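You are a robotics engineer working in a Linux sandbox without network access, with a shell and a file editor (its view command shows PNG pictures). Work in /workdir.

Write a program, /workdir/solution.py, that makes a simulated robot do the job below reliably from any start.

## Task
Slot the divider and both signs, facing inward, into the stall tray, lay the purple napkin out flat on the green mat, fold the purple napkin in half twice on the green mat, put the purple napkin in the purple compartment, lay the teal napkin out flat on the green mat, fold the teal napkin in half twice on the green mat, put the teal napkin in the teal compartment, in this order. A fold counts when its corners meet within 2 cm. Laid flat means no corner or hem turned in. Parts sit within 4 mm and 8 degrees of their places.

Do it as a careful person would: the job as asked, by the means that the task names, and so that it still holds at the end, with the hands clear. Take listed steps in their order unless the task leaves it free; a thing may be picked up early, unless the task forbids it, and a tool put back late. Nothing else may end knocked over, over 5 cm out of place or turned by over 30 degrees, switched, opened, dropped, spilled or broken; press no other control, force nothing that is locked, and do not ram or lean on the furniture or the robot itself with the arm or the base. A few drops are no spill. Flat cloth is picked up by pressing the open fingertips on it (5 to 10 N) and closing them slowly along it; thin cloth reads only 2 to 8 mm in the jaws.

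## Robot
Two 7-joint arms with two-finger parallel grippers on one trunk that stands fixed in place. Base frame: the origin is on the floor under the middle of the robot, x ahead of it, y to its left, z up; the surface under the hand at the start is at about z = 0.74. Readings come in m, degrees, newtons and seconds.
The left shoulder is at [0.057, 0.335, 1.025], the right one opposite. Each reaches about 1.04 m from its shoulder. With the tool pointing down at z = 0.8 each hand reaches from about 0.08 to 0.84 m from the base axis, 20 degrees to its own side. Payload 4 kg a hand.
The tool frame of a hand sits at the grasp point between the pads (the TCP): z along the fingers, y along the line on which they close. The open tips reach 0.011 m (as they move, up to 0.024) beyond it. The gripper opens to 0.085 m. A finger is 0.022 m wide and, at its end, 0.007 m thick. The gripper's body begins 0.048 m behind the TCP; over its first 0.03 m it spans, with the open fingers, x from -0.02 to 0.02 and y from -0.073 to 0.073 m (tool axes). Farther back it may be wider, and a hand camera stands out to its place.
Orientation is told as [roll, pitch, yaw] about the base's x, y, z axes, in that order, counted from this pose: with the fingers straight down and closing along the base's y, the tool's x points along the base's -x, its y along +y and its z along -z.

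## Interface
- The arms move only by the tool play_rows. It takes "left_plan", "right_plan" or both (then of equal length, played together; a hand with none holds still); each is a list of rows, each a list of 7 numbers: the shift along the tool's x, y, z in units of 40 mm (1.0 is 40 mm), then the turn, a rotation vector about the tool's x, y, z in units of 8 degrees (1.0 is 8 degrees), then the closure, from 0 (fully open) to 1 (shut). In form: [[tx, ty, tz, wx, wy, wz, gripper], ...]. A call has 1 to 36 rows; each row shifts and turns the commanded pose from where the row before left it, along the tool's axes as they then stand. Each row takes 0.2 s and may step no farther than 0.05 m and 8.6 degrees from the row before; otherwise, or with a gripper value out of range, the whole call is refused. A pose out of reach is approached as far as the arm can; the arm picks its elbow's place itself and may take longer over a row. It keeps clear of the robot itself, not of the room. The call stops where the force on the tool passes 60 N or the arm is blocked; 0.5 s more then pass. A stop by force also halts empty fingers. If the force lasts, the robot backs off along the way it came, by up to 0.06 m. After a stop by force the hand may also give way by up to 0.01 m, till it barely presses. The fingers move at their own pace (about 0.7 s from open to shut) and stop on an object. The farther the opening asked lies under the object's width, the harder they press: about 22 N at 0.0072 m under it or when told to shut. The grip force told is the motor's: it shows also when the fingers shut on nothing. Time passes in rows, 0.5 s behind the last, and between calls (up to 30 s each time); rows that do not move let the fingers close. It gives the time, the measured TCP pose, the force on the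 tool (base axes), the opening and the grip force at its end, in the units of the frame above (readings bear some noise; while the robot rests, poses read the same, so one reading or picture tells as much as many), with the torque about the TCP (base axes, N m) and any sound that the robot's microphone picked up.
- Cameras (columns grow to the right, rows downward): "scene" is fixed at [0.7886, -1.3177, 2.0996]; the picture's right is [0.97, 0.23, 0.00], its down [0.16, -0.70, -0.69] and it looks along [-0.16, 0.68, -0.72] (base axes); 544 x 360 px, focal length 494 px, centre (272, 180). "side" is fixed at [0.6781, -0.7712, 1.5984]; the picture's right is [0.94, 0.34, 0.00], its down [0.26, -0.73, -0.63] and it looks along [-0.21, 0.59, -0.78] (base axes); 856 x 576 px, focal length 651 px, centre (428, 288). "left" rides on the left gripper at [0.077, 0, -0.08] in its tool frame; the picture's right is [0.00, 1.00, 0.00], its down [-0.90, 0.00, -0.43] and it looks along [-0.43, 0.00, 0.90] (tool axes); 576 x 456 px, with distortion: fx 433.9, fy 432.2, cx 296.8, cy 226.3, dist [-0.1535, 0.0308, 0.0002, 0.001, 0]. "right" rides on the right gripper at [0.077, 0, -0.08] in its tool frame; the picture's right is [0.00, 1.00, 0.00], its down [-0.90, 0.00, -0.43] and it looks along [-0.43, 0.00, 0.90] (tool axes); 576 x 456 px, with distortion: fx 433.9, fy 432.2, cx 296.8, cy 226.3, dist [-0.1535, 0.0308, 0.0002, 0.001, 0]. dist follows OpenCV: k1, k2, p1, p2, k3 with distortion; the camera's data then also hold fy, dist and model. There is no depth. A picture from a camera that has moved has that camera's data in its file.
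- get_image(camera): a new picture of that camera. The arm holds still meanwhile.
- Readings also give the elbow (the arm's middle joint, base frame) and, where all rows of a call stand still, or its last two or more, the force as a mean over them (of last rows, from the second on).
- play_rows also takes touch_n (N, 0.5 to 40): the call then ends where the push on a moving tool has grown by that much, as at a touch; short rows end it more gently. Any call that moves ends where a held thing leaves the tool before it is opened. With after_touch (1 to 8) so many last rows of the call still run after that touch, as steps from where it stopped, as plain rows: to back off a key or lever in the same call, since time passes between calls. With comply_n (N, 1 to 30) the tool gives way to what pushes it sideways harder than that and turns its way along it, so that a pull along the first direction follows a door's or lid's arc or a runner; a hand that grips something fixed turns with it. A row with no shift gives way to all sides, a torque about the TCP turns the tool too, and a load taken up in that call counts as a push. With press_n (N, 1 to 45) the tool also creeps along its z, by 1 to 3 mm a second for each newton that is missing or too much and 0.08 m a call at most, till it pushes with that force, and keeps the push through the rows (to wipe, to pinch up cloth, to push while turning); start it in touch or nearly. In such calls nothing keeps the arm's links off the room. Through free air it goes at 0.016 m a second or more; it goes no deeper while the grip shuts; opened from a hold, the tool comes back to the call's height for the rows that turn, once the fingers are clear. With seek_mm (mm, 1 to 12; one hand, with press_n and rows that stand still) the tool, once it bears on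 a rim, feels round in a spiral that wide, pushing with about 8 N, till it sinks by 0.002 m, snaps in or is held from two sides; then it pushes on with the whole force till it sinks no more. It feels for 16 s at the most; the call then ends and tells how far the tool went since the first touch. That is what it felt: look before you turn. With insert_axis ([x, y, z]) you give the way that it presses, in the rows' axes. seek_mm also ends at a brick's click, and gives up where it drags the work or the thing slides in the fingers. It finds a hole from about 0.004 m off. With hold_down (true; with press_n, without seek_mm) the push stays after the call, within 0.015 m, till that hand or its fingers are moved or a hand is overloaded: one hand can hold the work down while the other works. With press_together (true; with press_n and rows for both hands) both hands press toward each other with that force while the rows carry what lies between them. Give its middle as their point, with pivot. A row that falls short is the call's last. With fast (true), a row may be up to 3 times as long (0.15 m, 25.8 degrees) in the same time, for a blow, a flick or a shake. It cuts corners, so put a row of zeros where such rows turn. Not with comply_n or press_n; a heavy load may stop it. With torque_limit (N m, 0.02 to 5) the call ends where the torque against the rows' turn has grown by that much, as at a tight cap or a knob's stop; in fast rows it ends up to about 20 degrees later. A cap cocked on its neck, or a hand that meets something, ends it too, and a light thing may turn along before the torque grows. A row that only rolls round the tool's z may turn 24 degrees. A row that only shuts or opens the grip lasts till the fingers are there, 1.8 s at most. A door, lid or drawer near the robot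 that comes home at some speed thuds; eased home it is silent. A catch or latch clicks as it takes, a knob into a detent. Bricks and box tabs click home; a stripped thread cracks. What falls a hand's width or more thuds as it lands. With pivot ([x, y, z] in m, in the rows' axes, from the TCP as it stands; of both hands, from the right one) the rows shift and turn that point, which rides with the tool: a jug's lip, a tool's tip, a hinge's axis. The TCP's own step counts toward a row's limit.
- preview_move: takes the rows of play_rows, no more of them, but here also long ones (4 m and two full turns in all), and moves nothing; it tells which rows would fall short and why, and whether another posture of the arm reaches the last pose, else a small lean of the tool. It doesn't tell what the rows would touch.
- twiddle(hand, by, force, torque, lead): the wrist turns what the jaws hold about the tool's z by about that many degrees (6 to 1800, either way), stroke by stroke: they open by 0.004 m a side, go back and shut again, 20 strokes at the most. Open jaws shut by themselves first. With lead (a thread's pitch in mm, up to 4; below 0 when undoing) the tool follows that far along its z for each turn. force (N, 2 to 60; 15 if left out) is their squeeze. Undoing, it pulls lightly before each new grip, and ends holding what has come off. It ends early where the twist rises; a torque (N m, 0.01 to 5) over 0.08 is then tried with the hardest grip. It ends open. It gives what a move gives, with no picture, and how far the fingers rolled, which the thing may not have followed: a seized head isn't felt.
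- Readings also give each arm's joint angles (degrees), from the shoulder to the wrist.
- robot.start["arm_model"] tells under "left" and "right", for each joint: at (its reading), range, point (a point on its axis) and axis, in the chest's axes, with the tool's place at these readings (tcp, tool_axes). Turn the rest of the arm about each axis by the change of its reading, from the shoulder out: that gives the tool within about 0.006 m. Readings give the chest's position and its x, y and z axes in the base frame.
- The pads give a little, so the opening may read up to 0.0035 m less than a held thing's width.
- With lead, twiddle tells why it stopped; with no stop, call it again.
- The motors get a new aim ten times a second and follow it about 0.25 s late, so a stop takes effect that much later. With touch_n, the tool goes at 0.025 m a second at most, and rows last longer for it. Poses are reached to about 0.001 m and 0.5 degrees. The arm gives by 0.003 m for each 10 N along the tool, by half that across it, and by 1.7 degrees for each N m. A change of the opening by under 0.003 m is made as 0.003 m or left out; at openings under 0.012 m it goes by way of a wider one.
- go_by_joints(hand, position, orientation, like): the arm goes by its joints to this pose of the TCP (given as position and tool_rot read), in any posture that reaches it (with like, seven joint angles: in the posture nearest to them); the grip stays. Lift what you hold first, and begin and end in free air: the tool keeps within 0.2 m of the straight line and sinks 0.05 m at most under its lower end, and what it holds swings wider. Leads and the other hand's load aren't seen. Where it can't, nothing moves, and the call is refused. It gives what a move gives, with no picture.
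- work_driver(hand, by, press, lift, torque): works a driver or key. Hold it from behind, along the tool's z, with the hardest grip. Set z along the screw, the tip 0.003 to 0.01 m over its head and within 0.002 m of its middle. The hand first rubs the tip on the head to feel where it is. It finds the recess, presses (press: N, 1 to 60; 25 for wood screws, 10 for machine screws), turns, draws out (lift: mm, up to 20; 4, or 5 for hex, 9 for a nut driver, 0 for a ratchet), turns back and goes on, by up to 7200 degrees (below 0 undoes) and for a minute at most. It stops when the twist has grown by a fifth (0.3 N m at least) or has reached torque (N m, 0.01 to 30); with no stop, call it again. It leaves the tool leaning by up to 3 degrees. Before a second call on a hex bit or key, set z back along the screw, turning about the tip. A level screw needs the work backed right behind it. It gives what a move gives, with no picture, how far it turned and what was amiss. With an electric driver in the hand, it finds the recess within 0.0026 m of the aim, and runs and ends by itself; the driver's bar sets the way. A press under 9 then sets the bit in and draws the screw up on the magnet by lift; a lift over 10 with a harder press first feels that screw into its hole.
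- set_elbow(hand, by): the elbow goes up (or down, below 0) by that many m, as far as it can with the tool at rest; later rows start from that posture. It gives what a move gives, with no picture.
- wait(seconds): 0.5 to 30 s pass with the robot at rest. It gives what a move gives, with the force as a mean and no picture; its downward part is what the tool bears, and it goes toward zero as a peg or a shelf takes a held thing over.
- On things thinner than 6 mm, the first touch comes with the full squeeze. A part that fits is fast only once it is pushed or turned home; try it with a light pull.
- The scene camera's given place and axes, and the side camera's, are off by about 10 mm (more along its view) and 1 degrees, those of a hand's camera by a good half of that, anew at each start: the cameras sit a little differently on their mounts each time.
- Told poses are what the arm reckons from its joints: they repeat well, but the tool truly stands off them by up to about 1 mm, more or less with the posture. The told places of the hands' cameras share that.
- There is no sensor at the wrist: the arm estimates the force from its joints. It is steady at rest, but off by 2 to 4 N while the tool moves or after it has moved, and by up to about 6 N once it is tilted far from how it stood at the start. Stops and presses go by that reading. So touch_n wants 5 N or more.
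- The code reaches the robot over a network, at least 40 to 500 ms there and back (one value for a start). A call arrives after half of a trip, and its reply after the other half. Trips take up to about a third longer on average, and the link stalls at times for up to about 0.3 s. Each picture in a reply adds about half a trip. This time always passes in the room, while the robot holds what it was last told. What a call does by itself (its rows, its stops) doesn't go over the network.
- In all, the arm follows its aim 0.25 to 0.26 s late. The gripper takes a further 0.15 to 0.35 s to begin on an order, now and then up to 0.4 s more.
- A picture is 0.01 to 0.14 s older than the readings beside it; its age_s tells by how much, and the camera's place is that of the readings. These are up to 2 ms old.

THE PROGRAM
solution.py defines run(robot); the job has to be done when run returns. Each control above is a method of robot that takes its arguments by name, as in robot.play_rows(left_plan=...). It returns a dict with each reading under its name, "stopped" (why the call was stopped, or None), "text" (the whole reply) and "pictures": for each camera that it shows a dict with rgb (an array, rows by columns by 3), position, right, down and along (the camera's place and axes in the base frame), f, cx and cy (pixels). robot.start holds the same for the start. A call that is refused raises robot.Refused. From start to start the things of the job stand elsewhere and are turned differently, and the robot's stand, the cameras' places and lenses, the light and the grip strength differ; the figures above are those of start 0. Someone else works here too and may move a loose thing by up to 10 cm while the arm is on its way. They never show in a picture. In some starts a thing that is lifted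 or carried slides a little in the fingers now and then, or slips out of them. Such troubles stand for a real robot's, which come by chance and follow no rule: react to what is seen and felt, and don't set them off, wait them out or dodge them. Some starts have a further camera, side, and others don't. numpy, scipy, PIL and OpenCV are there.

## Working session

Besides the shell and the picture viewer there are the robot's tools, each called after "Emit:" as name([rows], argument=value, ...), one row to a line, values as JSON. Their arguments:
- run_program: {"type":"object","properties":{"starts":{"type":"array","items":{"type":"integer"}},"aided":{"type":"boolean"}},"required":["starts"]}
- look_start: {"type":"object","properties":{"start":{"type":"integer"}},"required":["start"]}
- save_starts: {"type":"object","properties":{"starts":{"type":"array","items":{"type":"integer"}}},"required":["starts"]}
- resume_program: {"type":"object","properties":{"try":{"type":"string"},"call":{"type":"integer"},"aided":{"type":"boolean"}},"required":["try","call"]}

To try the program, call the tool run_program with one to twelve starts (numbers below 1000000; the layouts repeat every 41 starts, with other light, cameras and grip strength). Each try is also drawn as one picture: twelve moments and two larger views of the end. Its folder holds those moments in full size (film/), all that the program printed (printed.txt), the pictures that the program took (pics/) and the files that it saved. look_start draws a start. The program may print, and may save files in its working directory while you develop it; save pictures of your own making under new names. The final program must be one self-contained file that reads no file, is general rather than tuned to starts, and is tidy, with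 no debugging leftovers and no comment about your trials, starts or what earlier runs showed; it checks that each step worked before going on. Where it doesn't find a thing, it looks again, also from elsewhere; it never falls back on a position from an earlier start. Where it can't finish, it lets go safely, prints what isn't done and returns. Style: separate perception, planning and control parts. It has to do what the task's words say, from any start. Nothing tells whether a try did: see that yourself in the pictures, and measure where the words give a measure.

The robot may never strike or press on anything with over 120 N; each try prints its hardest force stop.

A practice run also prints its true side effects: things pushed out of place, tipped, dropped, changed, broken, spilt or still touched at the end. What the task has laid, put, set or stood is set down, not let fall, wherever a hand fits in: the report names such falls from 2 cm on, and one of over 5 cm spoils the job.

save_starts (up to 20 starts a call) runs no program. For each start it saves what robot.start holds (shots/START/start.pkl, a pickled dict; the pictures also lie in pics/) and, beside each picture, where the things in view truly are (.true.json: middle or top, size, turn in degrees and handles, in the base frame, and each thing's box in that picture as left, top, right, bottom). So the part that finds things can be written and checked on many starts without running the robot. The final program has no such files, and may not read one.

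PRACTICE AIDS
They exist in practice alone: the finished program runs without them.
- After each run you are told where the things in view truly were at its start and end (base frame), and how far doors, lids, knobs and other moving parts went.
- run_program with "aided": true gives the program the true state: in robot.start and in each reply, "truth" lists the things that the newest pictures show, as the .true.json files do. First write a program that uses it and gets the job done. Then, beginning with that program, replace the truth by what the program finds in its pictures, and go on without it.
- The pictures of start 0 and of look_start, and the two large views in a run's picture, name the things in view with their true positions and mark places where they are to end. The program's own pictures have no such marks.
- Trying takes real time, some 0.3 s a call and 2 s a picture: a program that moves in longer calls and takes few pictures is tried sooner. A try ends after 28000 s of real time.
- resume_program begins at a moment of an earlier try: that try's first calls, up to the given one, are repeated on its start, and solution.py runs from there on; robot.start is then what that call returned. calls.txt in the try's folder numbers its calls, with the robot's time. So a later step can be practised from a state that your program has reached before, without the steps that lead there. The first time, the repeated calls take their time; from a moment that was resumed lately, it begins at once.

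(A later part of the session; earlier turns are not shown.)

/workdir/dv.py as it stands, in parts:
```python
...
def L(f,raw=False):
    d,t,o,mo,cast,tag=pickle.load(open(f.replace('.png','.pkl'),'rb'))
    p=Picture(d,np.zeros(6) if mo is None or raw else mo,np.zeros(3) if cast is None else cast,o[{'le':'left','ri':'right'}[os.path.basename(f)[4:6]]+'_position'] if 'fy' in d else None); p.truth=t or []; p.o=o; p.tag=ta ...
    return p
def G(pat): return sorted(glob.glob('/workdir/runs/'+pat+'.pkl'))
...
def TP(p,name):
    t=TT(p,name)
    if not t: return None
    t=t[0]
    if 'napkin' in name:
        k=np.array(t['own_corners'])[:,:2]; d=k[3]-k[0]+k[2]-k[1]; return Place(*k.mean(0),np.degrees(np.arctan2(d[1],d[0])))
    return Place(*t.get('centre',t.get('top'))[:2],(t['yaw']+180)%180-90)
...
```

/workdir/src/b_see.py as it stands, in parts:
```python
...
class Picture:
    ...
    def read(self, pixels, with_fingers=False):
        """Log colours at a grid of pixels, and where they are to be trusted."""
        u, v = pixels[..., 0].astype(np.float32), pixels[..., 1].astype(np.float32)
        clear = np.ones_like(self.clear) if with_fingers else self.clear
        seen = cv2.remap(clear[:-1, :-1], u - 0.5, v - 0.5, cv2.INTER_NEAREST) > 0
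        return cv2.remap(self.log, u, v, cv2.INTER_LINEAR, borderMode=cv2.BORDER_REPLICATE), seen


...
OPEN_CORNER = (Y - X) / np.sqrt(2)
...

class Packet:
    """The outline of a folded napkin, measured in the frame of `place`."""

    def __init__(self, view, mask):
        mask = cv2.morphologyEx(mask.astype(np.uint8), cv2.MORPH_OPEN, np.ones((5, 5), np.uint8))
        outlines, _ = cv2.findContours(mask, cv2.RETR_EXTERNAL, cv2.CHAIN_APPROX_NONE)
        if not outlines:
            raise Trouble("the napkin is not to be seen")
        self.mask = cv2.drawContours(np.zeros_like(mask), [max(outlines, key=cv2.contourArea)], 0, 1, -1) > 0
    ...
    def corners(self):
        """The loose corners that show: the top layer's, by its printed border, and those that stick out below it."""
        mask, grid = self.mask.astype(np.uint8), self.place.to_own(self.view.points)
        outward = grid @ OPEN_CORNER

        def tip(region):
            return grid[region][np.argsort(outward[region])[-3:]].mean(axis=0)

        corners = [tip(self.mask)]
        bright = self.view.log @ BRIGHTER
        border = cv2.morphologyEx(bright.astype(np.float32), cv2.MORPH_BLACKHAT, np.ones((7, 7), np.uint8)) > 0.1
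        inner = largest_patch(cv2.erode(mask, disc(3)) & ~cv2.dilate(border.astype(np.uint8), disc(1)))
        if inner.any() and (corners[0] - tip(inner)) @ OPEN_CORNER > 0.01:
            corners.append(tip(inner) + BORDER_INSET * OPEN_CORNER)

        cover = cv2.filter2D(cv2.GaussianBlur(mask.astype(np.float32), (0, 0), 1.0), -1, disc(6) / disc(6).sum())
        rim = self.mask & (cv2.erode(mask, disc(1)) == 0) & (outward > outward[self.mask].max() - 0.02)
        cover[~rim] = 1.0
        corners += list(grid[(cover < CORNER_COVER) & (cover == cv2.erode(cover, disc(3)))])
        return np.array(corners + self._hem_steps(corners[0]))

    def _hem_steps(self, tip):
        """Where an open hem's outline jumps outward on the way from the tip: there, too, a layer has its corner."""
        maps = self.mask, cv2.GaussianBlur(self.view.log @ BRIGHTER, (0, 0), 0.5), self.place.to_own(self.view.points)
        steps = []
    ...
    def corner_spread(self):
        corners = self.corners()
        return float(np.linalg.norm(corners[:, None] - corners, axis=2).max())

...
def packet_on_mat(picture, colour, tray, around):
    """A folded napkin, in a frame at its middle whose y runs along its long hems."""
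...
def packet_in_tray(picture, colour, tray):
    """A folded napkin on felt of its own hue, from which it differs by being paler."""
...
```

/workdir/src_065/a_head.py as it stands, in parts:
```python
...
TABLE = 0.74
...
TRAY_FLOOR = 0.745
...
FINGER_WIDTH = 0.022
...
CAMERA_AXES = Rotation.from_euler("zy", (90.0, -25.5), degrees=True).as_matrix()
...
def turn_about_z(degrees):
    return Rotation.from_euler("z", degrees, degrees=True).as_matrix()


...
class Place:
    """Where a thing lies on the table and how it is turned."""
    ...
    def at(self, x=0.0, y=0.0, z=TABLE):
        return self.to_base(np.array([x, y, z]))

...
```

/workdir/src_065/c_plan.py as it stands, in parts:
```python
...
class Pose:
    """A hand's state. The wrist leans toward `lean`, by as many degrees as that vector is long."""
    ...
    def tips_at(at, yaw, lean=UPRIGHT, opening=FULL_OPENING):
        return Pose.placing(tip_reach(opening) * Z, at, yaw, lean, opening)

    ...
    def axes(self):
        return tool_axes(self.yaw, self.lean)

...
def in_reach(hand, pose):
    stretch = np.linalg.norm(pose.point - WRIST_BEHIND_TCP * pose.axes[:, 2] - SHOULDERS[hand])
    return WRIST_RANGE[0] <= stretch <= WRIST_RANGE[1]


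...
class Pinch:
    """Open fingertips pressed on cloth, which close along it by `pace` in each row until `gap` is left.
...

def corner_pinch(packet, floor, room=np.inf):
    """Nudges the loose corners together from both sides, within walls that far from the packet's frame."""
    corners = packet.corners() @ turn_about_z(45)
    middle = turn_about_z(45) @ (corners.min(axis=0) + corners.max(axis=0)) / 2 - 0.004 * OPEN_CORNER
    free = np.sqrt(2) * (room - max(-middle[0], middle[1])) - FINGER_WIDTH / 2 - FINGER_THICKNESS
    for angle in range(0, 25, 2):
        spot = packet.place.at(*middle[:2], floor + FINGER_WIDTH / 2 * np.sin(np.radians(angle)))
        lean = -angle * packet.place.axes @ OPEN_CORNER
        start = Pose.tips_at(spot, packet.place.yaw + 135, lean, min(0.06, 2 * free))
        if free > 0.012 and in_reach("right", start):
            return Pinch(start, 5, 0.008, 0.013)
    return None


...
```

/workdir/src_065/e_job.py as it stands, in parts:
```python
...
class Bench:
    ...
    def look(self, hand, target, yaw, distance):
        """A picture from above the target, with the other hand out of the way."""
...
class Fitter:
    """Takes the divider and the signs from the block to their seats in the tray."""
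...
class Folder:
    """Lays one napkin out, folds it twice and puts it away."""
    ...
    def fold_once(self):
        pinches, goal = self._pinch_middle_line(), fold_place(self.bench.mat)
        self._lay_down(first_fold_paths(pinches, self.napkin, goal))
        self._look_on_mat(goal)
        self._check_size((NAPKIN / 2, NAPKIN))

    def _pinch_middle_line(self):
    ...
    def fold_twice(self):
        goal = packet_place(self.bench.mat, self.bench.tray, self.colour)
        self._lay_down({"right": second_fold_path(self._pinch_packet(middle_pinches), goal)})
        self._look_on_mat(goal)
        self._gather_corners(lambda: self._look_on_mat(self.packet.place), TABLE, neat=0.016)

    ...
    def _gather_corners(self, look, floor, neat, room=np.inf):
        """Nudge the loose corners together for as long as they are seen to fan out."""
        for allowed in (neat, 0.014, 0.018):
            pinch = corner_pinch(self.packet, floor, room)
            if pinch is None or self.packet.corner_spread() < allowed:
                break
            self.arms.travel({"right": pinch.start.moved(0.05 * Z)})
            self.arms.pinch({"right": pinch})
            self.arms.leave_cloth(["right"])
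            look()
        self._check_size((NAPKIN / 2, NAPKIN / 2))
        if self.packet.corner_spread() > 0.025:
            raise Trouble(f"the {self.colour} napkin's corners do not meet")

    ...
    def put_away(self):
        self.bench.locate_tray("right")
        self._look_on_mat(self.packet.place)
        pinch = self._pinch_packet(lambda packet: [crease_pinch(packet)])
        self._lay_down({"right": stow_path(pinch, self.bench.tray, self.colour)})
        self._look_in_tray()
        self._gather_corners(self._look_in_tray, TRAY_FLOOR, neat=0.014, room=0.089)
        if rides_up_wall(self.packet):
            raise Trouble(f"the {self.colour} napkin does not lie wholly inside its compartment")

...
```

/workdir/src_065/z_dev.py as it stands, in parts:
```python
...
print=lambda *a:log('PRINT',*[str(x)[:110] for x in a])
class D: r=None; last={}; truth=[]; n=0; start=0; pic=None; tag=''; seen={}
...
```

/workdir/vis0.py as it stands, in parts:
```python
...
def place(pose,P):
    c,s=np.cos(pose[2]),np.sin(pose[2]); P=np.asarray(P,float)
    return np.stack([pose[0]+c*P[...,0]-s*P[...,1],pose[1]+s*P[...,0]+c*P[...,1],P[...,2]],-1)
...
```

```bash
cd /workdir && cat vc.py v50.py; cat src/z_dev.py | sed -n 1,110p; grep -n "corner_spread\|\.corners()" src/*.py
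```

```text
HELP=True
STARTS=[1,2,3,4,5,6,7,8,13,15,18,37]
def cloth_only():
    def fit(s,part):
        if s.bench.tray is None: s.bench.locate_tray('right')
    Fitter.fit=fit
def lenient():
    for fn in('_check_size','_gather_corners'):
        def make(g):
            def w(s,*a,**k):
                try: g(s,*a,**k)
                except Trouble as e: log('  TROUBLE',e)
            return w
        setattr(Folder,fn,make(getattr(Folder,fn)))
def index(s): return STARTS.index(D.start)*2+(s.colour=='teal')
def before(fn,g,cls=Folder):
    o=getattr(cls,fn)
    def w(s,*a,**k): g(s,*a,**k); return o(s,*a,**k)
    setattr(cls,fn,w)
def snap(s,what,cam='right'):
    s.cameras.picture(cam); log('  snap',what,D.pic[:3],corners(s.colour))
def parts_only():
    for fn in('lay_out','fold_once','fold_twice','put_away'): setattr(Folder,fn,lambda s:None)
def drop_on_way(s,grip,share):
    """carry toward the seat, opening the fingers at this share of the way"""
    a=s.arms; h=grip.hand; tray=s.bench.tray; x,y,_=grip.part.seat
    top=grip.pose(tray,(0,0,CARRY_HEIGHT)).point[2]; end=grip.pose(tray,(x,y,TRAY_RIM+0.025))
    st=a._in_steps({h:[a.pose(h).raised_to(top),end.raised_to(top),end]},0.04); ps=[p[0] for p in st]
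    k=int(round(share*(len(ps)-1))); ps=[p.opened(0.012 if i>=k-2 else 0.0) for i,p in enumerate(ps)]
    a.go(h,*ps); a.stay([h],2,opening=0.0); log('  DROP',grip.part.name,'%.2f'%share)
HELP=False
def variant(robot):
    f=Fitter.fit
    def fit(s,p):
        D.tag=p.name; f(s,p)
    Fitter.fit=fit
    wrap('reset_posture',lambda r,s,h,p:log('   reset',h,[int(j) for j in D.last[h+'_joint angles']],s.has_elbow_up(h,p)),Arms)
    wrap('_lay_down',lambda r,s,p:log('   joints',[int(j) for j in D.last['right_joint angles']]),Folder)

# ---------------- development hook ----------------
import os, pickle, traceback, inspect, time
np.set_printoptions(suppress=True, precision=1, linewidth=200)
print=lambda *a:log('PRINT',*[str(x)[:110] for x in a])
class D: r=None; last={}; truth=[]; n=0; start=0; pic=None; tag=''; seen={}
Dropped=Trouble
def log(*a):
    with open('log.txt','a') as f: f.write('[%3.0f] '%D.last.get('clock',0)+' '.join(str(x) for x in a)+'\n')
class Proxy:
    def __init__(s,r): s.r=r; s.start=r.start; s.Refused=r.Refused; D.last=r.start; s.note(r.start)
    def note(s,o):
        if 'clock' in o: D.last=o
        if o.get('truth'):
            for t in o['truth']: D.seen[t['name']]=[]
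            for t in o['truth']: D.seen[t['name']].append(t)
    def __getattr__(s,k):
        def f(**kw):
            o=getattr(s.r,k)(**kw); s.note(o); D.n+=1
            if k=='get_image':
                c=kw['camera']; who=[fr.function for fr in inspect.stack(0)[2:7]]; who=[w for w in who if w not in('w','f','g','locate','look','<genexpr>','<listcomp>')][0].strip('_')
                D.pic='%03d_%s_%s'%(D.n,c[0:2],who); d=dict(o['pictures'][c])
                pickle.dump((d,o.get('truth'),{x:D.last[x] for x in D.last if x not in('pictures','truth','text','arm_model')},D.bench.cameras.mounts.get(c),D.bench.cameras.casts.get(c),D.tag),open(D.pic+'.pkl','wb')); cv2.imwrite(D.pic+'.png',d['rgb'][...,::-1])
            elif o['stopped'] and 'changed by' not in o['stopped']: log('   stop',D.n,o['stopped'][:70])
            if 'out of reach' in o['text']: log('   REACH',D.n,[fr.function for fr in inspect.stack(0)[3:5]],o['text'][max(0,o['text'].find('out of reach')-60):][:200].replace('\n',' '))
            return o
        return f
def true(name,near=None):
    t=D.seen.get(name)
    if t: return t[0] if near is None else min(t,key=lambda t:np.linalg.norm(np.array(t['centre'][:2])-near[:2]))
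def true_place(name):
    if name=='block':
        sg=[t for t in D.seen.get('stall sign',[]) if abs(t['foot_top_z'][0]-0.746)<0.002 and t['tilt']<5]
        if not sg: return None
        t=max(sg,key=lambda t:t['centre'][1]); return Place(*t['centre'][:2],t['yaw']+90).shifted(0.022,-0.048)
    t=true(name)
    if not t: return None
    if 'napkin' in name:
        k=np.array(t['own_corners'])[:,:2]; d=k[3]-k[0]+k[2]-k[1]; return Place(*k.mean(0),np.degrees(np.arctan2(d[1],d[0])))
    return Place(*t.get('centre',t.get('top'))[:2],(t['yaw']+180)%180-90)
def perr(p,t): return None if p is None else 'n/a' if t is None else np.array([(p.x-t.x)*1000,(p.y-t.y)*1000,p.yaw-t.yaw])
def wrap(name,after,cls=None):
    g=getattr(cls,name) if cls else globals()[name]
    def w(*a,**k):
        r=g(*a,**k); o=after(r,*a,**k); return r if o is None else o[0]
    setattr(cls,name,w) if cls else globals().__setitem__(name,w)
def watch(fn,name,tol,quiet):
    def after(r,*a,**k):
        n=name or (k.get('colour') or [x for x in a if isinstance(x,str)][0])+' napkin'; t=true_place(n); e=perr(r,t)
        bad=r is None or (t is not None and np.hypot(*e[:2])>tol)
        if bad or not quiet: log('  ',fn,D.pic[:6],e,'BAD' if bad else '')
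        if bad and HELP and t is not None and not quiet: return (t,)
    wrap(fn,after)
def corners(c):
    t=true(c+' napkin')
    if not t: return ''
    k=np.array(t['own_corners']); Dm=np.linalg.norm(k[:,None]-k[None],axis=2)*1000; d=np.sort(Dm[np.triu_indices(4,1)])
    return ' '.join('(%d,%d,%d)'%(*((p[:2]-k[:,:2].mean(0))*1000),p[2]*1000-740) for p in k)+' top %d open %.2f'%(t['top_z']*1000-740,t['lies_open'])+' GAP %d'%(d[-1] if d[-1]<200 else d[1])
def hooks():
    watch('find_mat','green mat',60,1); watch('find_tray','stall tray',50,1); watch('find_block','block',50,1); watch('find_napkin',None,50,1)
    watch('fit_tray','stall tray',3,0); watch('fit_block','block',3,0); watch('fit_napkin',None,6,0)
    wrap('calibrate',lambda r,*a:log('cal',r and (r[0][:3]*1000,np.degrees(r[0][3:]),perr(r[1],true_place('green mat')))))
    for fn in('sign_offset','divider_rise',):
        wrap(fn,lambda r,*a,fn=fn:(log('  ',fn,D.pic[:6],None if r is None else np.round(r*1000,1)),None)[1])
    for fn in('still_there','packet_unmoved','lies_flat'):
        wrap(fn,lambda r,*a,fn=fn:None if r else log('  ',fn,D.pic[:6],'NO'))
    wrap('midline_point',lambda r,p,c,n,y:log('   mid',true_place(c+' napkin') and np.round(true_place(c+' napkin').to_own(r)[0]*1000,1)))
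    wrap('_lower',lambda r,s,g,foot,*a,**k:log('   lower to %.0f short %.1f'%(foot[2]*1000,r*1000),D.last[g.hand+'_wrist_force']),Fitter)
    def held(r,s,g,foot,*a):
        t=true('plywood divider' if g.part is DIVIDER else 'stall sign',s.arms.pose(g.hand).point); T=true_place('stall tray')
        if t and T: log('   over',g.hand,g.lean,(T.to_own(np.array(t['centre']))-foot-Z*g.part.size[2]/2)*1000,'tilt',t['tilt'])
    wrap('_hover',held,Fitter)
    def seat(r,s,part):
        T=true_place('stall tray'); t=true('plywood divider' if part is DIVIDER else 'stall sign',s.bench.tray.at(*part.seat))
        if t and T: log('SEAT',part.name,(T.to_own(np.array(t['centre']))-part.seat-Z*part.size[2]/2)*1000,t['yaw'],t['tilt'])
    wrap('fit',seat,Fitter)
    def tp(part,near):
        return true('plywood divider' if part is DIVIDER else 'stall sign',near)
    def brief(t): return t and (np.array(t['centre'])*1000,'yaw',t['yaw'],'tilt',t['tilt'],t['foot_top_z'])
    wrap('part_on_mat',lambda r,p,part,a:log('   on mat',D.pic[:3],r and (np.array([r[0].x*1000,r[0].y*1000,r[0].yaw]),r[1]),brief(tp(part,(r[0] if r else a).at()))))
    wrap('_close_on',lambda r,s,h,pose,w:log('   close',h,r,'w %.1f of %.1f'%(s.arms.width(h)*1000,w*1000),'lean',pose.lean,'tips z %.1f'%(s.arms.pose(h).tips[2]*1000-740)),Salvage)
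    def found(r,s):
        ts=[t for t in D.seen.get('plywood divider' if s.part is DIVIDER else 'stall sign',[])]
        log('  FOUND',D.pic[:3],r and (r.middle*1000,'n',r.axes[:,0].round(2).tolist()),[brief(t) for t in ts if t['tilt']>3])
    wrap('find_fallen',lambda r,c,part:found(r,type('S',(),{'part':part})))
    def eo(r,p,part,place,side):
        t=tp(part,place.at()); log('   end_offset',D.pic[:3],'%.1f'%(r*1000),t and (place.to_own(np.array(t['centre']))-part.middle-TABLE*Z)*1000,t and t['tilt'])
    wrap('end_offset',eo)
    wrap('_next_remedy',lambda r,s,b:log('   remedy',s.tried,r.hand,*(('catch',round(r.width*1000),round(r.pose.opening*1000),round(r.pose.yaw),round(r.pose.tips[2]*1000-740)) if isinstance(r,Catch) else ('shove',r.pressed,r.start.tips*1000,(r.end.tips-r.start.tips)[:2]*1000))),Salvage)
    def fs(s,m): Exception.__init__(s,m); log('   SHORT',D.n,[fr.function for fr in inspect.stack(0)[2:6]],D.last['stopped'])
    FellShort.__init__=fs
    wrap('pinch',lambda r,s,h,**k:log('   pinch',[s.width(x) for x in h]) if list(h.values())[0].gap==0 else log('   nudge %.0f z%.1f'%(list(h.values())[0].start.opening*1000,s.pose('right').tips[2]*1000-740)),Arms)
    for fn in('_look_on_mat','_look_in_tray'):
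        wrap(fn,lambda r,s,*a,fn=fn:log('  LOOK',fn[9:],D.pic[:3],corners(s.colour),'seen %.0f'%(s.packet.corner_spread()*1000)),Folder)
    for fn in('lay_out','fold_once','fold_twice','put_away'):
        def make(fn):
            g=getattr(Folder,fn)
            def w(s):
                D.tag=s.colour+' '+fn
                try: g(s)
                finally: log(fn.upper(),s.colour,getattr(s,'v',''))
            setattr(Folder,fn,w)
        make(fn)
    wrap('__init__',lambda r,s,robot:setattr(D,'bench',s),Bench)
_run=run
def run(robot):
    hooks(); t=time.time(); D.start=int(os.getcwd().split('start')[-1].split('_')[0])
    try: variant(robot); _run(Proxy(robot))
    except Exception: log(traceback.format_exc()[-900:])
    log('END real %.0f'%(time.time()-t))
src/b_see.py:642:    def corner_spread(self):
src/b_see.py:643:        corners = self.corners()
src/c_plan.py:448:    corners = packet.corners() @ turn_about_z(45)
src/e_job.py:502:            if pinch is None or self.packet.corner_spread() < allowed:
src/e_job.py:509:        if self.packet.corner_spread() > 0.025:
src/z_dev.py:94:        wrap(fn,lambda r,s,*a,fn=fn:log('  LOOK',fn[9:],D.pic[:3],corners(s.colour),'seen %.0f'%(s.packet.corner_spread()*1000)),Folder)
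```

```bash
cd /workdir && python - <<'E'
def sub(f,a,b):
    s=open(f).read(); assert s.count(a)==1,(f,a,s.count(a)); open(f,'w').write(s.replace(a,b))
sub('src/b_see.py','''        return np.array(corners + self._hem_steps(corners[0]))

    def _hem_steps(self, tip):
        """Where an open hem's outline jumps outward on the way from the tip: there, too, a layer has its corner."""
''','''        return corners

    def hem_steps(self, tip):
        """Where a smooth hem's outline jumps outward on the way from the tip: there, too, a layer has its corner."""
''')
sub('src/b_see.py','''    def corner_spread(self):
        corners = self.corners()
        return float(np.linalg.norm(corners[:, None] - corners, axis=2).max())

''','')
sub('src/b_see.py','''class Packet:''','''def spread(points):
    return float(np.linalg.norm(np.array(points)[:, None] - points, axis=2).max())


class Packet:''')
sub('src/c_plan.py','''def corner_pinch(packet, floor, room=np.inf):
    """Nudges the loose corners together from both sides, within walls that far from the packet's frame."""
    corners = packet.corners() @ turn_about_z(45)
    middle = turn_about_z(45) @ (corners.min(axis=0) + corners.max(axis=0)) / 2 - 0.004 * OPEN_CORNER
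''','''def corner_pinch(place, corners, floor, room=np.inf):
    """Nudges loose corners together from both sides, within walls that far from the place in which they are given.

    It closes no farther than need be, since corners that are squeezed hard stand up.
    """
    turned = np.array(corners) @ turn_about_z(45)
    middle = turn_about_z(45) @ (turned.min(axis=0) + turned.max(axis=0)) / 2 - 0.004 * OPEN_CORNER
''')
sub('src/c_plan.py','''        spot = packet.place.at(*middle[:2], floor + FINGER_WIDTH / 2 * np.sin(np.radians(angle)))
        lean = -angle * packet.place.axes @ OPEN_CORNER
        start = Pose.tips_at(spot, packet.place.yaw + 135, lean, min(0.06, 2 * free))
        if free > 0.012 and in_reach("right", start):
            return Pinch(start, 5, 0.008, 0.013)
''','''        spot = place.at(*middle[:2], floor + FINGER_WIDTH / 2 * np.sin(np.radians(angle)))
        start = Pose.tips_at(spot, place.yaw + 135, -angle * place.axes @ OPEN_CORNER, min(0.06, 2 * free))
        if free > 0.012 and in_reach("right", start):
            return Pinch(start, 5, 0.008, 0.016 if spread(corners) < 0.024 else 0.013)
''')
sub('src/e_job.py','''        for allowed in (neat, 0.014, 0.018):
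            pinch = corner_pinch(self.packet, floor, room)
            if pinch is None or self.packet.corner_spread() < allowed:
                break
''','''        corners = self.packet.corners()
        corners += self.packet.hem_steps(corners[0])
        for allowed in (neat, 0.015, 0.018):
            pinch = corner_pinch(self.packet.place, corners, floor, room)
            if pinch is None or spread(corners) < allowed:
                break
''')
sub('src/e_job.py','''            look()
        self._check_size''','''            look()
            corners = self.packet.corners()
        self._check_size''')
sub('src/e_job.py','if self.packet.corner_spread() > 0.025:','if spread(self.packet.corners()) > 0.025:')
sub('src/e_job.py','TABLE, neat=0.016)','TABLE, neat=0.0175)')
sub('src/e_job.py','neat=0.014, room','neat=0.0155, room')
sub('src/z_dev.py',"'seen %.0f'%(s.packet.corner_spread()*1000))","'seen %.0f/%.0f'%((lambda c:(spread(c)*1000,spread(c+s.packet.hem_steps(c[0]))*1000))(s.packet.corners())))")
E
cat > v51.py <<'E'
HELP=False
def variant(robot):
    f=Fitter.fit
    def fit(s,p):
        D.tag=p.name; f(s,p)
    Fitter.fit=fit
    g=Folder._gather_corners
    def gather(s,look,floor,neat,room=np.inf): g(s,look,floor,neat if floor==TABLE else 0.011,room)
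    Folder._gather_corners=gather
E
cat vc.py v51.py > var.py; ./build.sh dev; awk 'length>120' src/[a-e]*.py; cat > t_q.py <<'E'
from dv import *
for f in G('064_start12[0-5]/*look_in_tray')+G('064_start12[0-1]/*look_on_mat'):
    p=L(f); T=TP(p,'stall tray') or Place(.45,-.9)
    aim=p.place+p.axes@(CAMERA_AXES.T@np.array([-0.31,0,0.95]))*0.29
    t=min([t for t in p.truth if 'napkin' in t['name']],key=lambda t:np.linalg.norm(np.array(t['centre'][:2])-aim[:2])); c=t['name'].split()[0]
    pk=packet_in_tray(p,c,T) if 'tray' in f else packet_on_mat(p,c,T,Place(*t['centre'][:2]))
    k=pk.corners(); k2=k+pk.hem_steps(k[0]); pi=corner_pinch(pk.place,k2,TRAY_FLOOR,0.089)
    print(f[14:],round(spread(k)*1000),round(spread(k2)*1000),round(spread(np.array(t['own_corners']))*1000),pi and (pi.gap,pi.start.opening))
E
python t_q.py
```

```text
064_start120/209_ri_look_in_tray.pkl 17 17 15 (0.016, 0.06)
064_start120/217_ri_look_in_tray.pkl 7 16 14 (0.016, 0.06)
064_start120/294_ri_look_in_tray.pkl 7 7 9 (0.016, 0.06)
064_start121/206_ri_look_in_tray.pkl 21 22 16 (0.016, 0.06)
064_start121/214_ri_look_in_tray.pkl 11 22 13 (0.016, 0.06)
064_start121/294_ri_look_in_tray.pkl 18 18 16 (0.016, 0.06)
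064_start121/303_ri_look_in_tray.pkl 9 9 15 (0.016, 0.06)
064_start123/207_ri_look_in_tray.pkl 27 27 26 (0.013, 0.06)
064_start123/215_ri_look_in_tray.pkl 11 19 14 (0.016, 0.06)
064_start123/297_ri_look_in_tray.pkl 24 24 22 (0.016, 0.06)
064_start123/305_ri_look_in_tray.pkl 12 26 20 (0.013, 0.06)
064_start124/195_ri_look_in_tray.pkl 13 14 16 (0.016, 0.06)
064_start124/267_ri_look_in_tray.pkl 12 12 12 (0.016, 0.06)
064_start125/195_ri_look_in_tray.pkl 11 11 10 (0.016, 0.06)
064_start125/267_ri_look_in_tray.pkl 16 16 14 (0.016, 0.06)
064_start125/275_ri_look_in_tray.pkl 8 8 12 (0.016, 0.06)
064_start120/164_ri_look_on_mat.pkl 3 3 281 None
064_start120/181_ri_look_on_mat.pkl 24 24 25 (0.013, np.float64(0.04003132504436329))
064_start120/189_ri_look_on_mat.pkl 7 16 13 (0.016, np.float64(0.034932503525602725))
064_start120/193_ri_look_on_mat.pkl 7 16 13 (0.016, np.float64(0.034932503525602725))
064_start120/257_ri_look_on_mat.pkl 3 3 281 None
064_start120/274_ri_look_on_mat.pkl 11 11 13 (0.016, np.float64(0.03908851600278126))
064_start120/278_ri_look_on_mat.pkl 11 11 13 (0.016, np.float64(0.03791000470080363))
064_start121/164_ri_look_on_mat.pkl 2 2 282 None
064_start121/181_ri_look_on_mat.pkl 20 21 20 (0.016, np.float64(0.034374470794870805))
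064_start121/190_ri_look_on_mat.pkl 11 11 8 (0.016, np.float64(0.03932421826317666))
064_start121/194_ri_look_on_mat.pkl 11 11 8 (0.016, np.float64(0.03932421826317666))
064_start121/253_ri_look_on_mat.pkl 3 3 281 None
064_start121/270_ri_look_on_mat.pkl 20 20 17 (0.016, np.float64(0.03861711148199013))
064_start121/278_ri_look_on_mat.pkl 14 14 13 (0.016, np.float64(0.03375399222362512))
064_start121/282_ri_look_on_mat.pkl 12 12 13 (0.016, np.float64(0.03516820578599821))
```

Emit:
run_program(starts=[137,138,139,140,141,142,143,144,145,146,147,148], aided=true)

```text
start 137: the program ran to its end; ended at 551 s after 286 calls; force stops 0; side effects: none; picture: runs/066_start137/film.png
truly, at the start (base frame, m): plywood divider middle [0.663, 0.003, 0.767], turned -86.0 degrees; stall sign middle [0.616, 0.047, 0.776], turned -86.0 degrees; stall sign middle [0.623, -0.048, 0.776], turned -86.0 degrees; purple napkin middle [0.37, 0.39, 0.74], its own corners [[0.23, 0.53, 0.74], [0.23, 0.25, 0.74], [0.51, 0.25, 0.74], [0.51, 0.53, 0.74]], 100% lying open; green mat top [0.4, 0.065, 0.74], turned -90.0 degrees; purple compartment top [0.33, -0.27, 0.745], turned -90.0 degrees; teal napkin middle [0.67, 0.39, 0.74], its own corners [[0.53, 0.53, 0.74], [0.53, 0.25, 0.74], [0.81, 0.25, 0.74], [0.81, 0.53, 0.74]], 100% lying open; teal compartment top [0.521, -0.27, 0.745], turned -90.0 degrees; stall tray middle [0.435, -0.27, 0.757], turned -90.0 degrees; sign block middle [0.641, 0.001, 0.75], turned -86.0 degrees
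truly, at the end (base frame, m): plywood divider middle [0.425, -0.267, 0.767], turned -91.0 degrees; stall sign middle [0.629, -0.222, 0.79], turned -91.0 degrees; stall sign middle [0.628, -0.317, 0.79], turned -91.0 degrees; purple napkin middle [0.336, -0.279, 0.751], its own corners [[0.274, -0.217, 0.749], [0.282, -0.217, 0.747], [0.28, -0.21, 0.751], [0.277, -0.218, 0.748]], 21% lying open; green mat top [0.4, 0.065, 0.74], turned -90.0 degrees; purple compartment top [0.33, -0.265, 0.745], turned -91.0 degrees; teal napkin middle [0.526, -0.283, 0.75], its own corners [[0.46, -0.227, 0.755], [0.471, -0.225, 0.745], [0.47, -0.218, 0.748], [0.465, -0.225, 0.746]], 20% lying open; teal compartment top [0.521, -0.268, 0.745], turned -91.0 degrees; stall tray middle [0.435, -0.267, 0.757], turned -91.0 degrees

start 138: the program ran to its end; ended at 449 s after 207 calls; force stops 0; side effects: none; picture: runs/066_start138/film.png
truly, at the start (base frame, m): plywood divider middle [0.663, -0.05, 0.767], turned -104.0 degrees; stall sign middle [0.631, 0.007, 0.776], turned -104.0 degrees; stall sign middle [0.609, -0.087, 0.776], turned -104.0 degrees; purple napkin middle [0.37, 0.34, 0.74], its own corners [[0.23, 0.48, 0.74], [0.23, 0.2, 0.74], [0.51, 0.2, 0.74], [0.51, 0.48, 0.74]], 100% lying open; green mat top [0.4, 0.015, 0.74], turned -90.0 degrees; purple compartment top [0.331, -0.32, 0.745], turned -90.0 degrees; teal napkin middle [0.67, 0.34, 0.74], its own corners [[0.53, 0.48, 0.74], [0.53, 0.2, 0.74], [0.81, 0.2, 0.74], [0.81, 0.48, 0.74]], 100% lying open; teal compartment top [0.522, -0.32, 0.745], turned -90.0 degrees; sign block middle [0.641, -0.045, 0.75], turned -104.0 degrees; stall tray middle [0.435, -0.32, 0.757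], turned -90.0 degrees
truly, at the end (base frame, m): plywood divider middle [0.426, -0.32, 0.767], turned -90.0 degrees; stall sign middle [0.629, -0.272, 0.79], turned -90.0 degrees; stall sign middle [0.629, -0.368, 0.79], turned -90.0 degrees; purple napkin middle [0.366, 0.014, 0.752], its own corners [[0.278, 0.032, 0.741], [0.312, 0.052, 0.74], [0.326, 0.076, 0.755], [0.34, 0.088, 0.74]], 26% lying open; green mat top [0.4, 0.015, 0.74], turned -90.0 degrees; purple compartment top [0.33, -0.32, 0.745], turned -90.0 degrees; teal napkin middle [0.67, 0.34, 0.74], its own corners [[0.53, 0.48, 0.74], [0.53, 0.2, 0.74], [0.81, 0.2, 0.74], [0.81, 0.48, 0.74]], 100% lying open; teal compartment top [0.521, -0.32, 0.745], turned -90.0 degrees; stall tray middle [0.435, -0.32, 0.757], turned -90.0 degrees

start 139: the program ran to its end; ended at 601 s after 285 calls; force stops 0; side effects: none; picture: runs/066_start139/film.png
truly, at the start (base frame, m): plywood divider middle [0.712, -0.095, 0.767], turned -90.0 degrees; stall sign middle [0.668, -0.047, 0.776], turned -90.0 degrees; stall sign middle [0.668, -0.143, 0.776], turned -90.0 degrees; purple napkin middle [0.42, 0.29, 0.74], its own corners [[0.28, 0.43, 0.74], [0.28, 0.15, 0.74], [0.56, 0.15, 0.74], [0.56, 0.43, 0.74]], 100% lying open; green mat top [0.45, -0.035, 0.74], turned -90.0 degrees; purple compartment top [0.381, -0.37, 0.745], turned -90.0 degrees; teal napkin middle [0.72, 0.29, 0.74], its own corners [[0.58, 0.43, 0.74], [0.58, 0.15, 0.74], [0.86, 0.15, 0.74], [0.86, 0.43, 0.74]], 100% lying open; teal compartment top [0.572, -0.37, 0.745], turned -90.0 degrees; stall tray middle [0.485, -0.37, 0.757], turned -90.0 degrees; sign block middle [0.69, -0.095, 0.75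], turned -90.0 degrees
truly, at the end (base frame, m): plywood divider middle [0.476, -0.368, 0.767], turned -90.0 degrees; stall sign middle [0.679, -0.321, 0.79], turned -90.0 degrees; stall sign middle [0.678, -0.417, 0.79], turned -90.0 degrees; purple napkin middle [0.387, -0.38, 0.75], its own corners [[0.333, -0.313, 0.75], [0.333, -0.321, 0.745], [0.328, -0.316, 0.749], [0.337, -0.316, 0.745]], 21% lying open; green mat top [0.45, -0.035, 0.74], turned -90.0 degrees; purple compartment top [0.38, -0.367, 0.745], turned -90.0 degrees; teal napkin middle [0.579, -0.385, 0.749], its own corners [[0.521, -0.323, 0.752], [0.528, -0.323, 0.748], [0.522, -0.321, 0.745], [0.52, -0.322, 0.748]], 20% lying open; teal compartment top [0.571, -0.368, 0.745], turned -90.0 degrees; stall tray middle [0.485, -0.367, 0.757], turned -90.0 degrees

start 140: the program ran to its end; ended at 540 s after 288 calls; force stops 0; side effects: none; picture: runs/066_start140/film.png
truly, at the start (base frame, m): plywood divider middle [0.662, -0.124, 0.767], turned -103.0 degrees; stall sign middle [0.63, -0.067, 0.776], turned -103.0 degrees; stall sign middle [0.609, -0.161, 0.776], turned -103.0 degrees; purple napkin middle [0.37, 0.29, 0.74], its own corners [[0.23, 0.43, 0.74], [0.23, 0.15, 0.74], [0.51, 0.15, 0.74], [0.51, 0.43, 0.74]], 100% lying open; green mat top [0.4, -0.035, 0.74], turned -90.0 degrees; purple compartment top [0.331, -0.37, 0.745], turned -90.0 degrees; teal napkin middle [0.67, 0.29, 0.74], its own corners [[0.53, 0.43, 0.74], [0.53, 0.15, 0.74], [0.81, 0.15, 0.74], [0.81, 0.43, 0.74]], 100% lying open; teal compartment top [0.522, -0.37, 0.745], turned -90.0 degrees; stall tray middle [0.435, -0.37, 0.757], turned -90.0 degrees; sign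 block middle [0.641, -0.119, 0.75], turned -103.0 degrees
truly, at the end (base frame, m): plywood divider middle [0.426, -0.369, 0.767], turned -90.0 degrees; stall sign middle [0.628, -0.321, 0.79], turned -90.0 degrees; stall sign middle [0.628, -0.417, 0.79], turned -90.0 degrees; purple napkin middle [0.338, -0.379, 0.75], its own corners [[0.274, -0.324, 0.752], [0.28, -0.318, 0.745], [0.282, -0.31, 0.754], [0.286, -0.316, 0.755]], 21% lying open; green mat top [0.4, -0.035, 0.74], turned -90.0 degrees; purple compartment top [0.33, -0.368, 0.745], turned -90.0 degrees; teal napkin middle [0.526, -0.382, 0.751], its own corners [[0.466, -0.321, 0.756], [0.469, -0.323, 0.745], [0.464, -0.318, 0.75], [0.475, -0.318, 0.746]], 21% lying open; teal compartment top [0.521, -0.368, 0.745], turned -90.0 degrees; stall tray middle [0.435, -0.368, 0.757], turned -90.0 degrees

start 141: the program ran to its end; ended at 571 s after 281 calls; force stops 0; side effects: none; picture: runs/066_start141/film.png
truly, at the start (base frame, m): plywood divider middle [0.712, 0.155, 0.767], turned -90.0 degrees; stall sign middle [0.668, 0.203, 0.776], turned -90.0 degrees; stall sign middle [0.668, 0.107, 0.776], turned -90.0 degrees; purple napkin middle [0.42, 0.54, 0.74], its own corners [[0.28, 0.68, 0.74], [0.28, 0.4, 0.74], [0.56, 0.4, 0.74], [0.56, 0.68, 0.74]], 100% lying open; green mat top [0.45, 0.215, 0.74], turned -90.0 degrees; purple compartment top [0.38, -0.12, 0.745], turned -90.0 degrees; teal napkin middle [0.72, 0.54, 0.74], its own corners [[0.58, 0.68, 0.74], [0.58, 0.4, 0.74], [0.86, 0.4, 0.74], [0.86, 0.68, 0.74]], 100% lying open; teal compartment top [0.571, -0.12, 0.745], turned -90.0 degrees
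truly, at the end (base frame, m): plywood divider middle [0.476, -0.117, 0.767], turned -90.0 degrees; stall sign middle [0.679, -0.07, 0.79], turned -90.0 degrees; stall sign middle [0.678, -0.166, 0.79], turned -90.0 degrees; purple napkin middle [0.387, -0.135, 0.75], its own corners [[0.326, -0.073, 0.747], [0.327, -0.073, 0.745], [0.328, -0.066, 0.745], [0.326, -0.076, 0.746]], 21% lying open; green mat top [0.45, 0.215, 0.74], turned -90.0 degrees; purple compartment top [0.38, -0.116, 0.745], turned -90.0 degrees; teal napkin middle [0.574, -0.131, 0.75], its own corners [[0.514, -0.074, 0.749], [0.517, -0.075, 0.745], [0.508, -0.073, 0.748], [0.518, -0.073, 0.749]], 21% lying open; teal compartment top [0.571, -0.117, 0.745], turned -90.0 degrees

start 142: the program ran to its end; ended at 594 s after 329 calls; force stops 0; side effects: none; picture: runs/066_start142/film.png
truly, at the start (base frame, m): plywood divider middle [0.713, -0.063, 0.767], turned -90.0 degrees; stall sign middle [0.669, -0.014, 0.776], turned -90.0 degrees; stall sign middle [0.668, -0.11, 0.776], turned -90.0 degrees; purple napkin middle [0.42, 0.34, 0.74], its own corners [[0.28, 0.48, 0.74], [0.28, 0.2, 0.74], [0.56, 0.2, 0.74], [0.56, 0.48, 0.74]], 100% lying open; green mat top [0.45, 0.015, 0.74], turned -90.0 degrees; purple compartment top [0.38, -0.32, 0.745], turned -90.0 degrees; teal napkin middle [0.72, 0.34, 0.74], its own corners [[0.58, 0.48, 0.74], [0.58, 0.2, 0.74], [0.86, 0.2, 0.74], [0.86, 0.48, 0.74]], 100% lying open; teal compartment top [0.571, -0.32, 0.745], turned -90.0 degrees; sign block middle [0.691, -0.063, 0.75], turned -90.0 degrees; stall tray middle [0.485, -0.32, 0.757], turned -90.0 degrees
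truly, at the end (base frame, m): plywood divider middle [0.476, -0.318, 0.767], turned -90.0 degrees; stall sign middle [0.679, -0.271, 0.79], turned -90.0 degrees; stall sign middle [0.678, -0.367, 0.79], turned -90.0 degrees; purple napkin middle [0.391, -0.331, 0.751], its own corners [[0.333, -0.27, 0.751], [0.342, -0.271, 0.746], [0.333, -0.269, 0.751], [0.343, -0.268, 0.745]], 20% lying open; green mat top [0.45, 0.015, 0.74], turned -90.0 degrees; purple compartment top [0.38, -0.318, 0.745], turned -90.0 degrees; teal napkin middle [0.579, -0.333, 0.75], its own corners [[0.515, -0.275, 0.751], [0.52, -0.276, 0.745], [0.518, -0.267, 0.748], [0.522, -0.274, 0.749]], 21% lying open; teal compartment top [0.571, -0.319, 0.745], turned -90.0 degrees; stall tray middle [0.485, -0.318, 0.757], turned -90.0 degrees

start 143: the program ran to its end; ended at 603 s after 290 calls; force stops 0; side effects: none; picture: runs/066_start143/film.png
truly, at the start (base frame, m): plywood divider middle [0.708, -0.056, 0.767], turned -84.0 degrees; stall sign middle [0.659, -0.013, 0.776], turned -84.0 degrees; stall sign middle [0.67, -0.108, 0.776], turned -84.0 degrees; purple napkin middle [0.42, 0.34, 0.74], its own corners [[0.28, 0.48, 0.74], [0.28, 0.2, 0.74], [0.56, 0.2, 0.74], [0.56, 0.48, 0.74]], 100% lying open; green mat top [0.45, 0.015, 0.74], turned -90.0 degrees; purple compartment top [0.381, -0.32, 0.745], turned -90.0 degrees; teal napkin middle [0.72, 0.34, 0.74], its own corners [[0.58, 0.48, 0.74], [0.58, 0.2, 0.74], [0.86, 0.2, 0.74], [0.86, 0.48, 0.74]], 100% lying open; teal compartment top [0.572, -0.32, 0.745], turned -90.0 degrees; stall tray middle [0.485, -0.32, 0.757], turned -90.0 degrees
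truly, at the end (base frame, m): plywood divider middle [0.476, -0.32, 0.767], turned -90.0 degrees; stall sign middle [0.679, -0.271, 0.79], turned -90.0 degrees; stall sign middle [0.679, -0.367, 0.79], turned -90.0 degrees; purple napkin middle [0.385, -0.333, 0.749], its own corners [[0.317, -0.277, 0.747], [0.315, -0.278, 0.745], [0.315, -0.271, 0.746], [0.321, -0.273, 0.746]], 22% lying open; green mat top [0.45, 0.015, 0.74], turned -90.0 degrees; purple compartment top [0.38, -0.319, 0.745], turned -90.0 degrees; teal napkin middle [0.578, -0.33, 0.751], its own corners [[0.515, -0.269, 0.751], [0.527, -0.274, 0.745], [0.517, -0.265, 0.752], [0.526, -0.266, 0.747]], 21% lying open; teal compartment top [0.571, -0.319, 0.745], turned -90.0 degrees; stall tray middle [0.485, -0.319, 0.757], turned -90.0 degrees

start 144: the program ran to its end; ended at 564 s after 287 calls; force stops 0; side effects: none; picture: runs/066_start144/film.png
truly, at the start (base frame, m): plywood divider middle [0.712, -0.061, 0.767], turned -90.0 degrees; stall sign middle [0.668, -0.013, 0.776], turned -90.0 degrees; stall sign middle [0.668, -0.109, 0.776], turned -90.0 degrees; purple napkin middle [0.42, 0.34, 0.74], its own corners [[0.28, 0.48, 0.74], [0.28, 0.2, 0.74], [0.56, 0.2, 0.74], [0.56, 0.48, 0.74]], 100% lying open; green mat top [0.45, 0.015, 0.74], turned -90.0 degrees; purple compartment top [0.381, -0.32, 0.745], turned -90.0 degrees; teal napkin middle [0.72, 0.34, 0.74], its own corners [[0.58, 0.48, 0.74], [0.58, 0.2, 0.74], [0.86, 0.2, 0.74], [0.86, 0.48, 0.74]], 100% lying open; teal compartment top [0.572, -0.32, 0.745], turned -90.0 degrees; stall tray middle [0.485, -0.32, 0.757], turned -90.0 degrees
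truly, at the end (base frame, m): plywood divider middle [0.475, -0.318, 0.767], turned -90.0 degrees; stall sign middle [0.678, -0.27, 0.79], turned -90.0 degrees; stall sign middle [0.678, -0.366, 0.79], turned -90.0 degrees; purple napkin middle [0.388, -0.334, 0.75], its own corners [[0.333, -0.267, 0.758], [0.331, -0.277, 0.745], [0.33, -0.264, 0.746], [0.34, -0.265, 0.745]], 22% lying open; green mat top [0.45, 0.015, 0.74], turned -90.0 degrees; purple compartment top [0.38, -0.317, 0.745], turned -90.0 degrees; teal napkin middle [0.578, -0.335, 0.751], its own corners [[0.53, -0.267, 0.757], [0.524, -0.277, 0.75], [0.517, -0.269, 0.756], [0.523, -0.272, 0.756]], 21% lying open; teal compartment top [0.571, -0.318, 0.745], turned -90.0 degrees; stall tray middle [0.484, -0.317, 0.757], turned -90.0 degrees

start 145: the program ran to its end; ended at 540 s after 293 calls; force stops 0; side effects: none; picture: runs/066_start145/film.png
truly, at the start (base frame, m): plywood divider middle [0.715, -0.147, 0.767], turned -87.0 degrees; stall sign middle [0.669, -0.101, 0.776], turned -87.0 degrees; stall sign middle [0.673, -0.197, 0.776], turned -87.0 degrees; purple napkin middle [0.433, 0.24, 0.74], its own corners [[0.294, 0.381, 0.74], [0.292, 0.101, 0.74], [0.572, 0.099, 0.74], [0.574, 0.379, 0.74]], 100% lying open; green mat top [0.45, -0.085, 0.74], turned -90.0 degrees; purple compartment top [0.38, -0.42, 0.745], turned -90.0 degrees; teal napkin middle [0.72, 0.24, 0.74], its own corners [[0.58, 0.38, 0.74], [0.58, 0.1, 0.74], [0.86, 0.1, 0.74], [0.86, 0.38, 0.74]], 100% lying open; teal compartment top [0.571, -0.42, 0.745], turned -90.0 degrees; stall tray middle [0.485, -0.42, 0.757], turned -90.0 degrees; sign block middle [0.693,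 -0.148, 0.75], turned -87.0 degrees
truly, at the end (base frame, m): plywood divider middle [0.475, -0.418, 0.767], turned -90.0 degrees; stall sign middle [0.677, -0.37, 0.79], turned -90.0 degrees; stall sign middle [0.678, -0.465, 0.79], turned -90.0 degrees; purple napkin middle [0.386, -0.431, 0.75], its own corners [[0.335, -0.363, 0.747], [0.329, -0.371, 0.745], [0.323, -0.366, 0.745], [0.339, -0.363, 0.747]], 21% lying open; green mat top [0.45, -0.085, 0.74], turned -90.0 degrees; purple compartment top [0.379, -0.418, 0.745], turned -90.0 degrees; teal napkin middle [0.576, -0.432, 0.75], its own corners [[0.516, -0.37, 0.755], [0.513, -0.377, 0.745], [0.516, -0.366, 0.748], [0.52, -0.371, 0.752]], 20% lying open; teal compartment top [0.57, -0.418, 0.745], turned -90.0 degrees; stall tray middle [0.484, -0.418, 0.757], turned -90.0 degrees

start 146: the program ran to its end; ended at 627 s after 295 calls; force stops 0; side effects: none; picture: runs/066_start146/film.png
truly, at the start (base frame, m): plywood divider middle [0.662, -0.045, 0.767], turned -90.0 degrees; stall sign middle [0.618, 0.003, 0.776], turned -90.0 degrees; stall sign middle [0.618, -0.093, 0.776], turned -90.0 degrees; purple napkin middle [0.382, 0.347, 0.74], its own corners [[0.245, 0.49, 0.74], [0.239, 0.21, 0.74], [0.519, 0.204, 0.74], [0.525, 0.484, 0.74]], 100% lying open; green mat top [0.4, 0.015, 0.74], turned -90.0 degrees; purple compartment top [0.33, -0.32, 0.745], turned -90.0 degrees; teal napkin middle [0.67, 0.34, 0.74], its own corners [[0.53, 0.48, 0.74], [0.53, 0.2, 0.74], [0.81, 0.2, 0.74], [0.81, 0.48, 0.74]], 100% lying open; teal compartment top [0.521, -0.32, 0.745], turned -90.0 degrees; stall tray middle [0.435, -0.32, 0.757], turned -90.0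 degrees; sign block middle [0.64, -0.045, 0.75], turned -90.0 degrees
truly, at the end (base frame, m): plywood divider middle [0.425, -0.317, 0.767], turned -90.0 degrees; stall sign middle [0.628, -0.27, 0.79], turned -90.0 degrees; stall sign middle [0.628, -0.366, 0.79], turned -90.0 degrees; purple napkin middle [0.337, -0.333, 0.75], its own corners [[0.277, -0.274, 0.745], [0.283, -0.273, 0.745], [0.281, -0.27, 0.747], [0.285, -0.268, 0.745]], 21% lying open; green mat top [0.4, 0.015, 0.74], turned -90.0 degrees; purple compartment top [0.33, -0.316, 0.745], turned -90.0 degrees; teal napkin middle [0.528, -0.329, 0.752], its own corners [[0.464, -0.272, 0.756], [0.47, -0.274, 0.745], [0.464, -0.271, 0.756], [0.475, -0.266, 0.749]], 20% lying open; teal compartment top [0.521, -0.317, 0.745], turned -90.0 degrees; stall tray middle [0.434, -0.317, 0.757], turned -90.0 degrees

start 147: the program ran to its end; ended at 509 s after 277 calls; force stops 0; side effects: none; picture: runs/066_start147/film.png
truly, at the start (base frame, m): plywood divider middle [0.664, -0.108, 0.767], turned -95.0 degrees; stall sign middle [0.624, -0.057, 0.776], turned -95.0 degrees; stall sign middle [0.616, -0.152, 0.776], turned -95.0 degrees; purple napkin middle [0.37, 0.29, 0.74], its own corners [[0.23, 0.43, 0.74], [0.23, 0.15, 0.74], [0.51, 0.15, 0.74], [0.51, 0.43, 0.74]], 100% lying open; green mat top [0.4, -0.035, 0.74], turned -90.0 degrees; purple compartment top [0.331, -0.37, 0.745], turned -90.0 degrees; teal napkin middle [0.67, 0.29, 0.74], its own corners [[0.53, 0.43, 0.74], [0.53, 0.15, 0.74], [0.81, 0.15, 0.74], [0.81, 0.43, 0.74]], 100% lying open; teal compartment top [0.522, -0.37, 0.745], turned -90.0 degrees; sign block middle [0.642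, -0.106, 0.75], turned -95.0 degrees; stall tray middle [0.435, -0.37, 0.757], turned -90.0 degrees
truly, at the end (base frame, m): plywood divider middle [0.426, -0.368, 0.767], turned -90.0 degrees; stall sign middle [0.629, -0.32, 0.79], turned -90.0 degrees; stall sign middle [0.628, -0.415, 0.79], turned -90.0 degrees; purple napkin middle [0.333, -0.378, 0.752], its own corners [[0.269, -0.322, 0.757], [0.279, -0.32, 0.745], [0.272, -0.314, 0.752], [0.271, -0.324, 0.749]], 20% lying open; green mat top [0.4, -0.035, 0.74], turned -90.0 degrees; purple compartment top [0.33, -0.367, 0.745], turned -90.0 degrees; teal napkin middle [0.529, -0.383, 0.749], its own corners [[0.468, -0.32, 0.746], [0.461, -0.324, 0.745], [0.46, -0.32, 0.746], [0.472, -0.319, 0.746]], 23% lying open; teal compartment top [0.521, -0.367, 0.745], turned -90.0 degrees; stall tray middle [0.434, -0.367, 0.757], turned -90.0 degrees

start 148: the program ran to its end; ended at 554 s after 292 calls; force stops 0; side effects: none; picture: runs/066_start148/film.png
truly, at the start (base frame, m): plywood divider middle [0.659, -0.101, 0.767], turned -97.0 degrees; stall sign middle [0.622, -0.048, 0.776], turned -97.0 degrees; stall sign middle [0.61, -0.143, 0.776], turned -97.0 degrees; purple napkin middle [0.36, 0.292, 0.74], its own corners [[0.22, 0.432, 0.74], [0.22, 0.152, 0.74], [0.5, 0.152, 0.74], [0.5, 0.432, 0.74]], 100% lying open; green mat top [0.4, -0.035, 0.74], turned -90.0 degrees; purple compartment top [0.33, -0.37, 0.745], turned -90.0 degrees; teal napkin middle [0.67, 0.29, 0.74], its own corners [[0.53, 0.43, 0.74], [0.53, 0.15, 0.74], [0.81, 0.15, 0.74], [0.81, 0.43, 0.74]], 100% lying open; teal compartment top [0.521, -0.37, 0.745], turned -90.0 degrees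; sign block middle [0.637, -0.098, 0.75], turned -97.0 degrees; stall tray middle [0.435, -0.37, 0.757], turned -90.0 degrees
truly, at the end (base frame, m): plywood divider middle [0.426, -0.368, 0.767], turned -90.0 degrees; stall sign middle [0.629, -0.321, 0.79], turned -90.0 degrees; stall sign middle [0.629, -0.417, 0.79], turned -90.0 degrees; purple napkin middle [0.333, -0.38, 0.75], its own corners [[0.265, -0.328, 0.746], [0.273, -0.329, 0.745], [0.271, -0.319, 0.747], [0.274, -0.321, 0.748]], 21% lying open; green mat top [0.4, -0.035, 0.74], turned -90.0 degrees; purple compartment top [0.33, -0.367, 0.745], turned -90.0 degrees; teal napkin middle [0.527, -0.382, 0.751], its own corners [[0.474, -0.318, 0.748], [0.476, -0.32, 0.745], [0.474, -0.313, 0.752], [0.474, -0.324, 0.745]], 20% lying open; teal compartment top [0.521, -0.368, 0.745], turned -90.0 degrees; stall tray middle [0.435, -0.368, 0.757], turned -90.0 degrees
```

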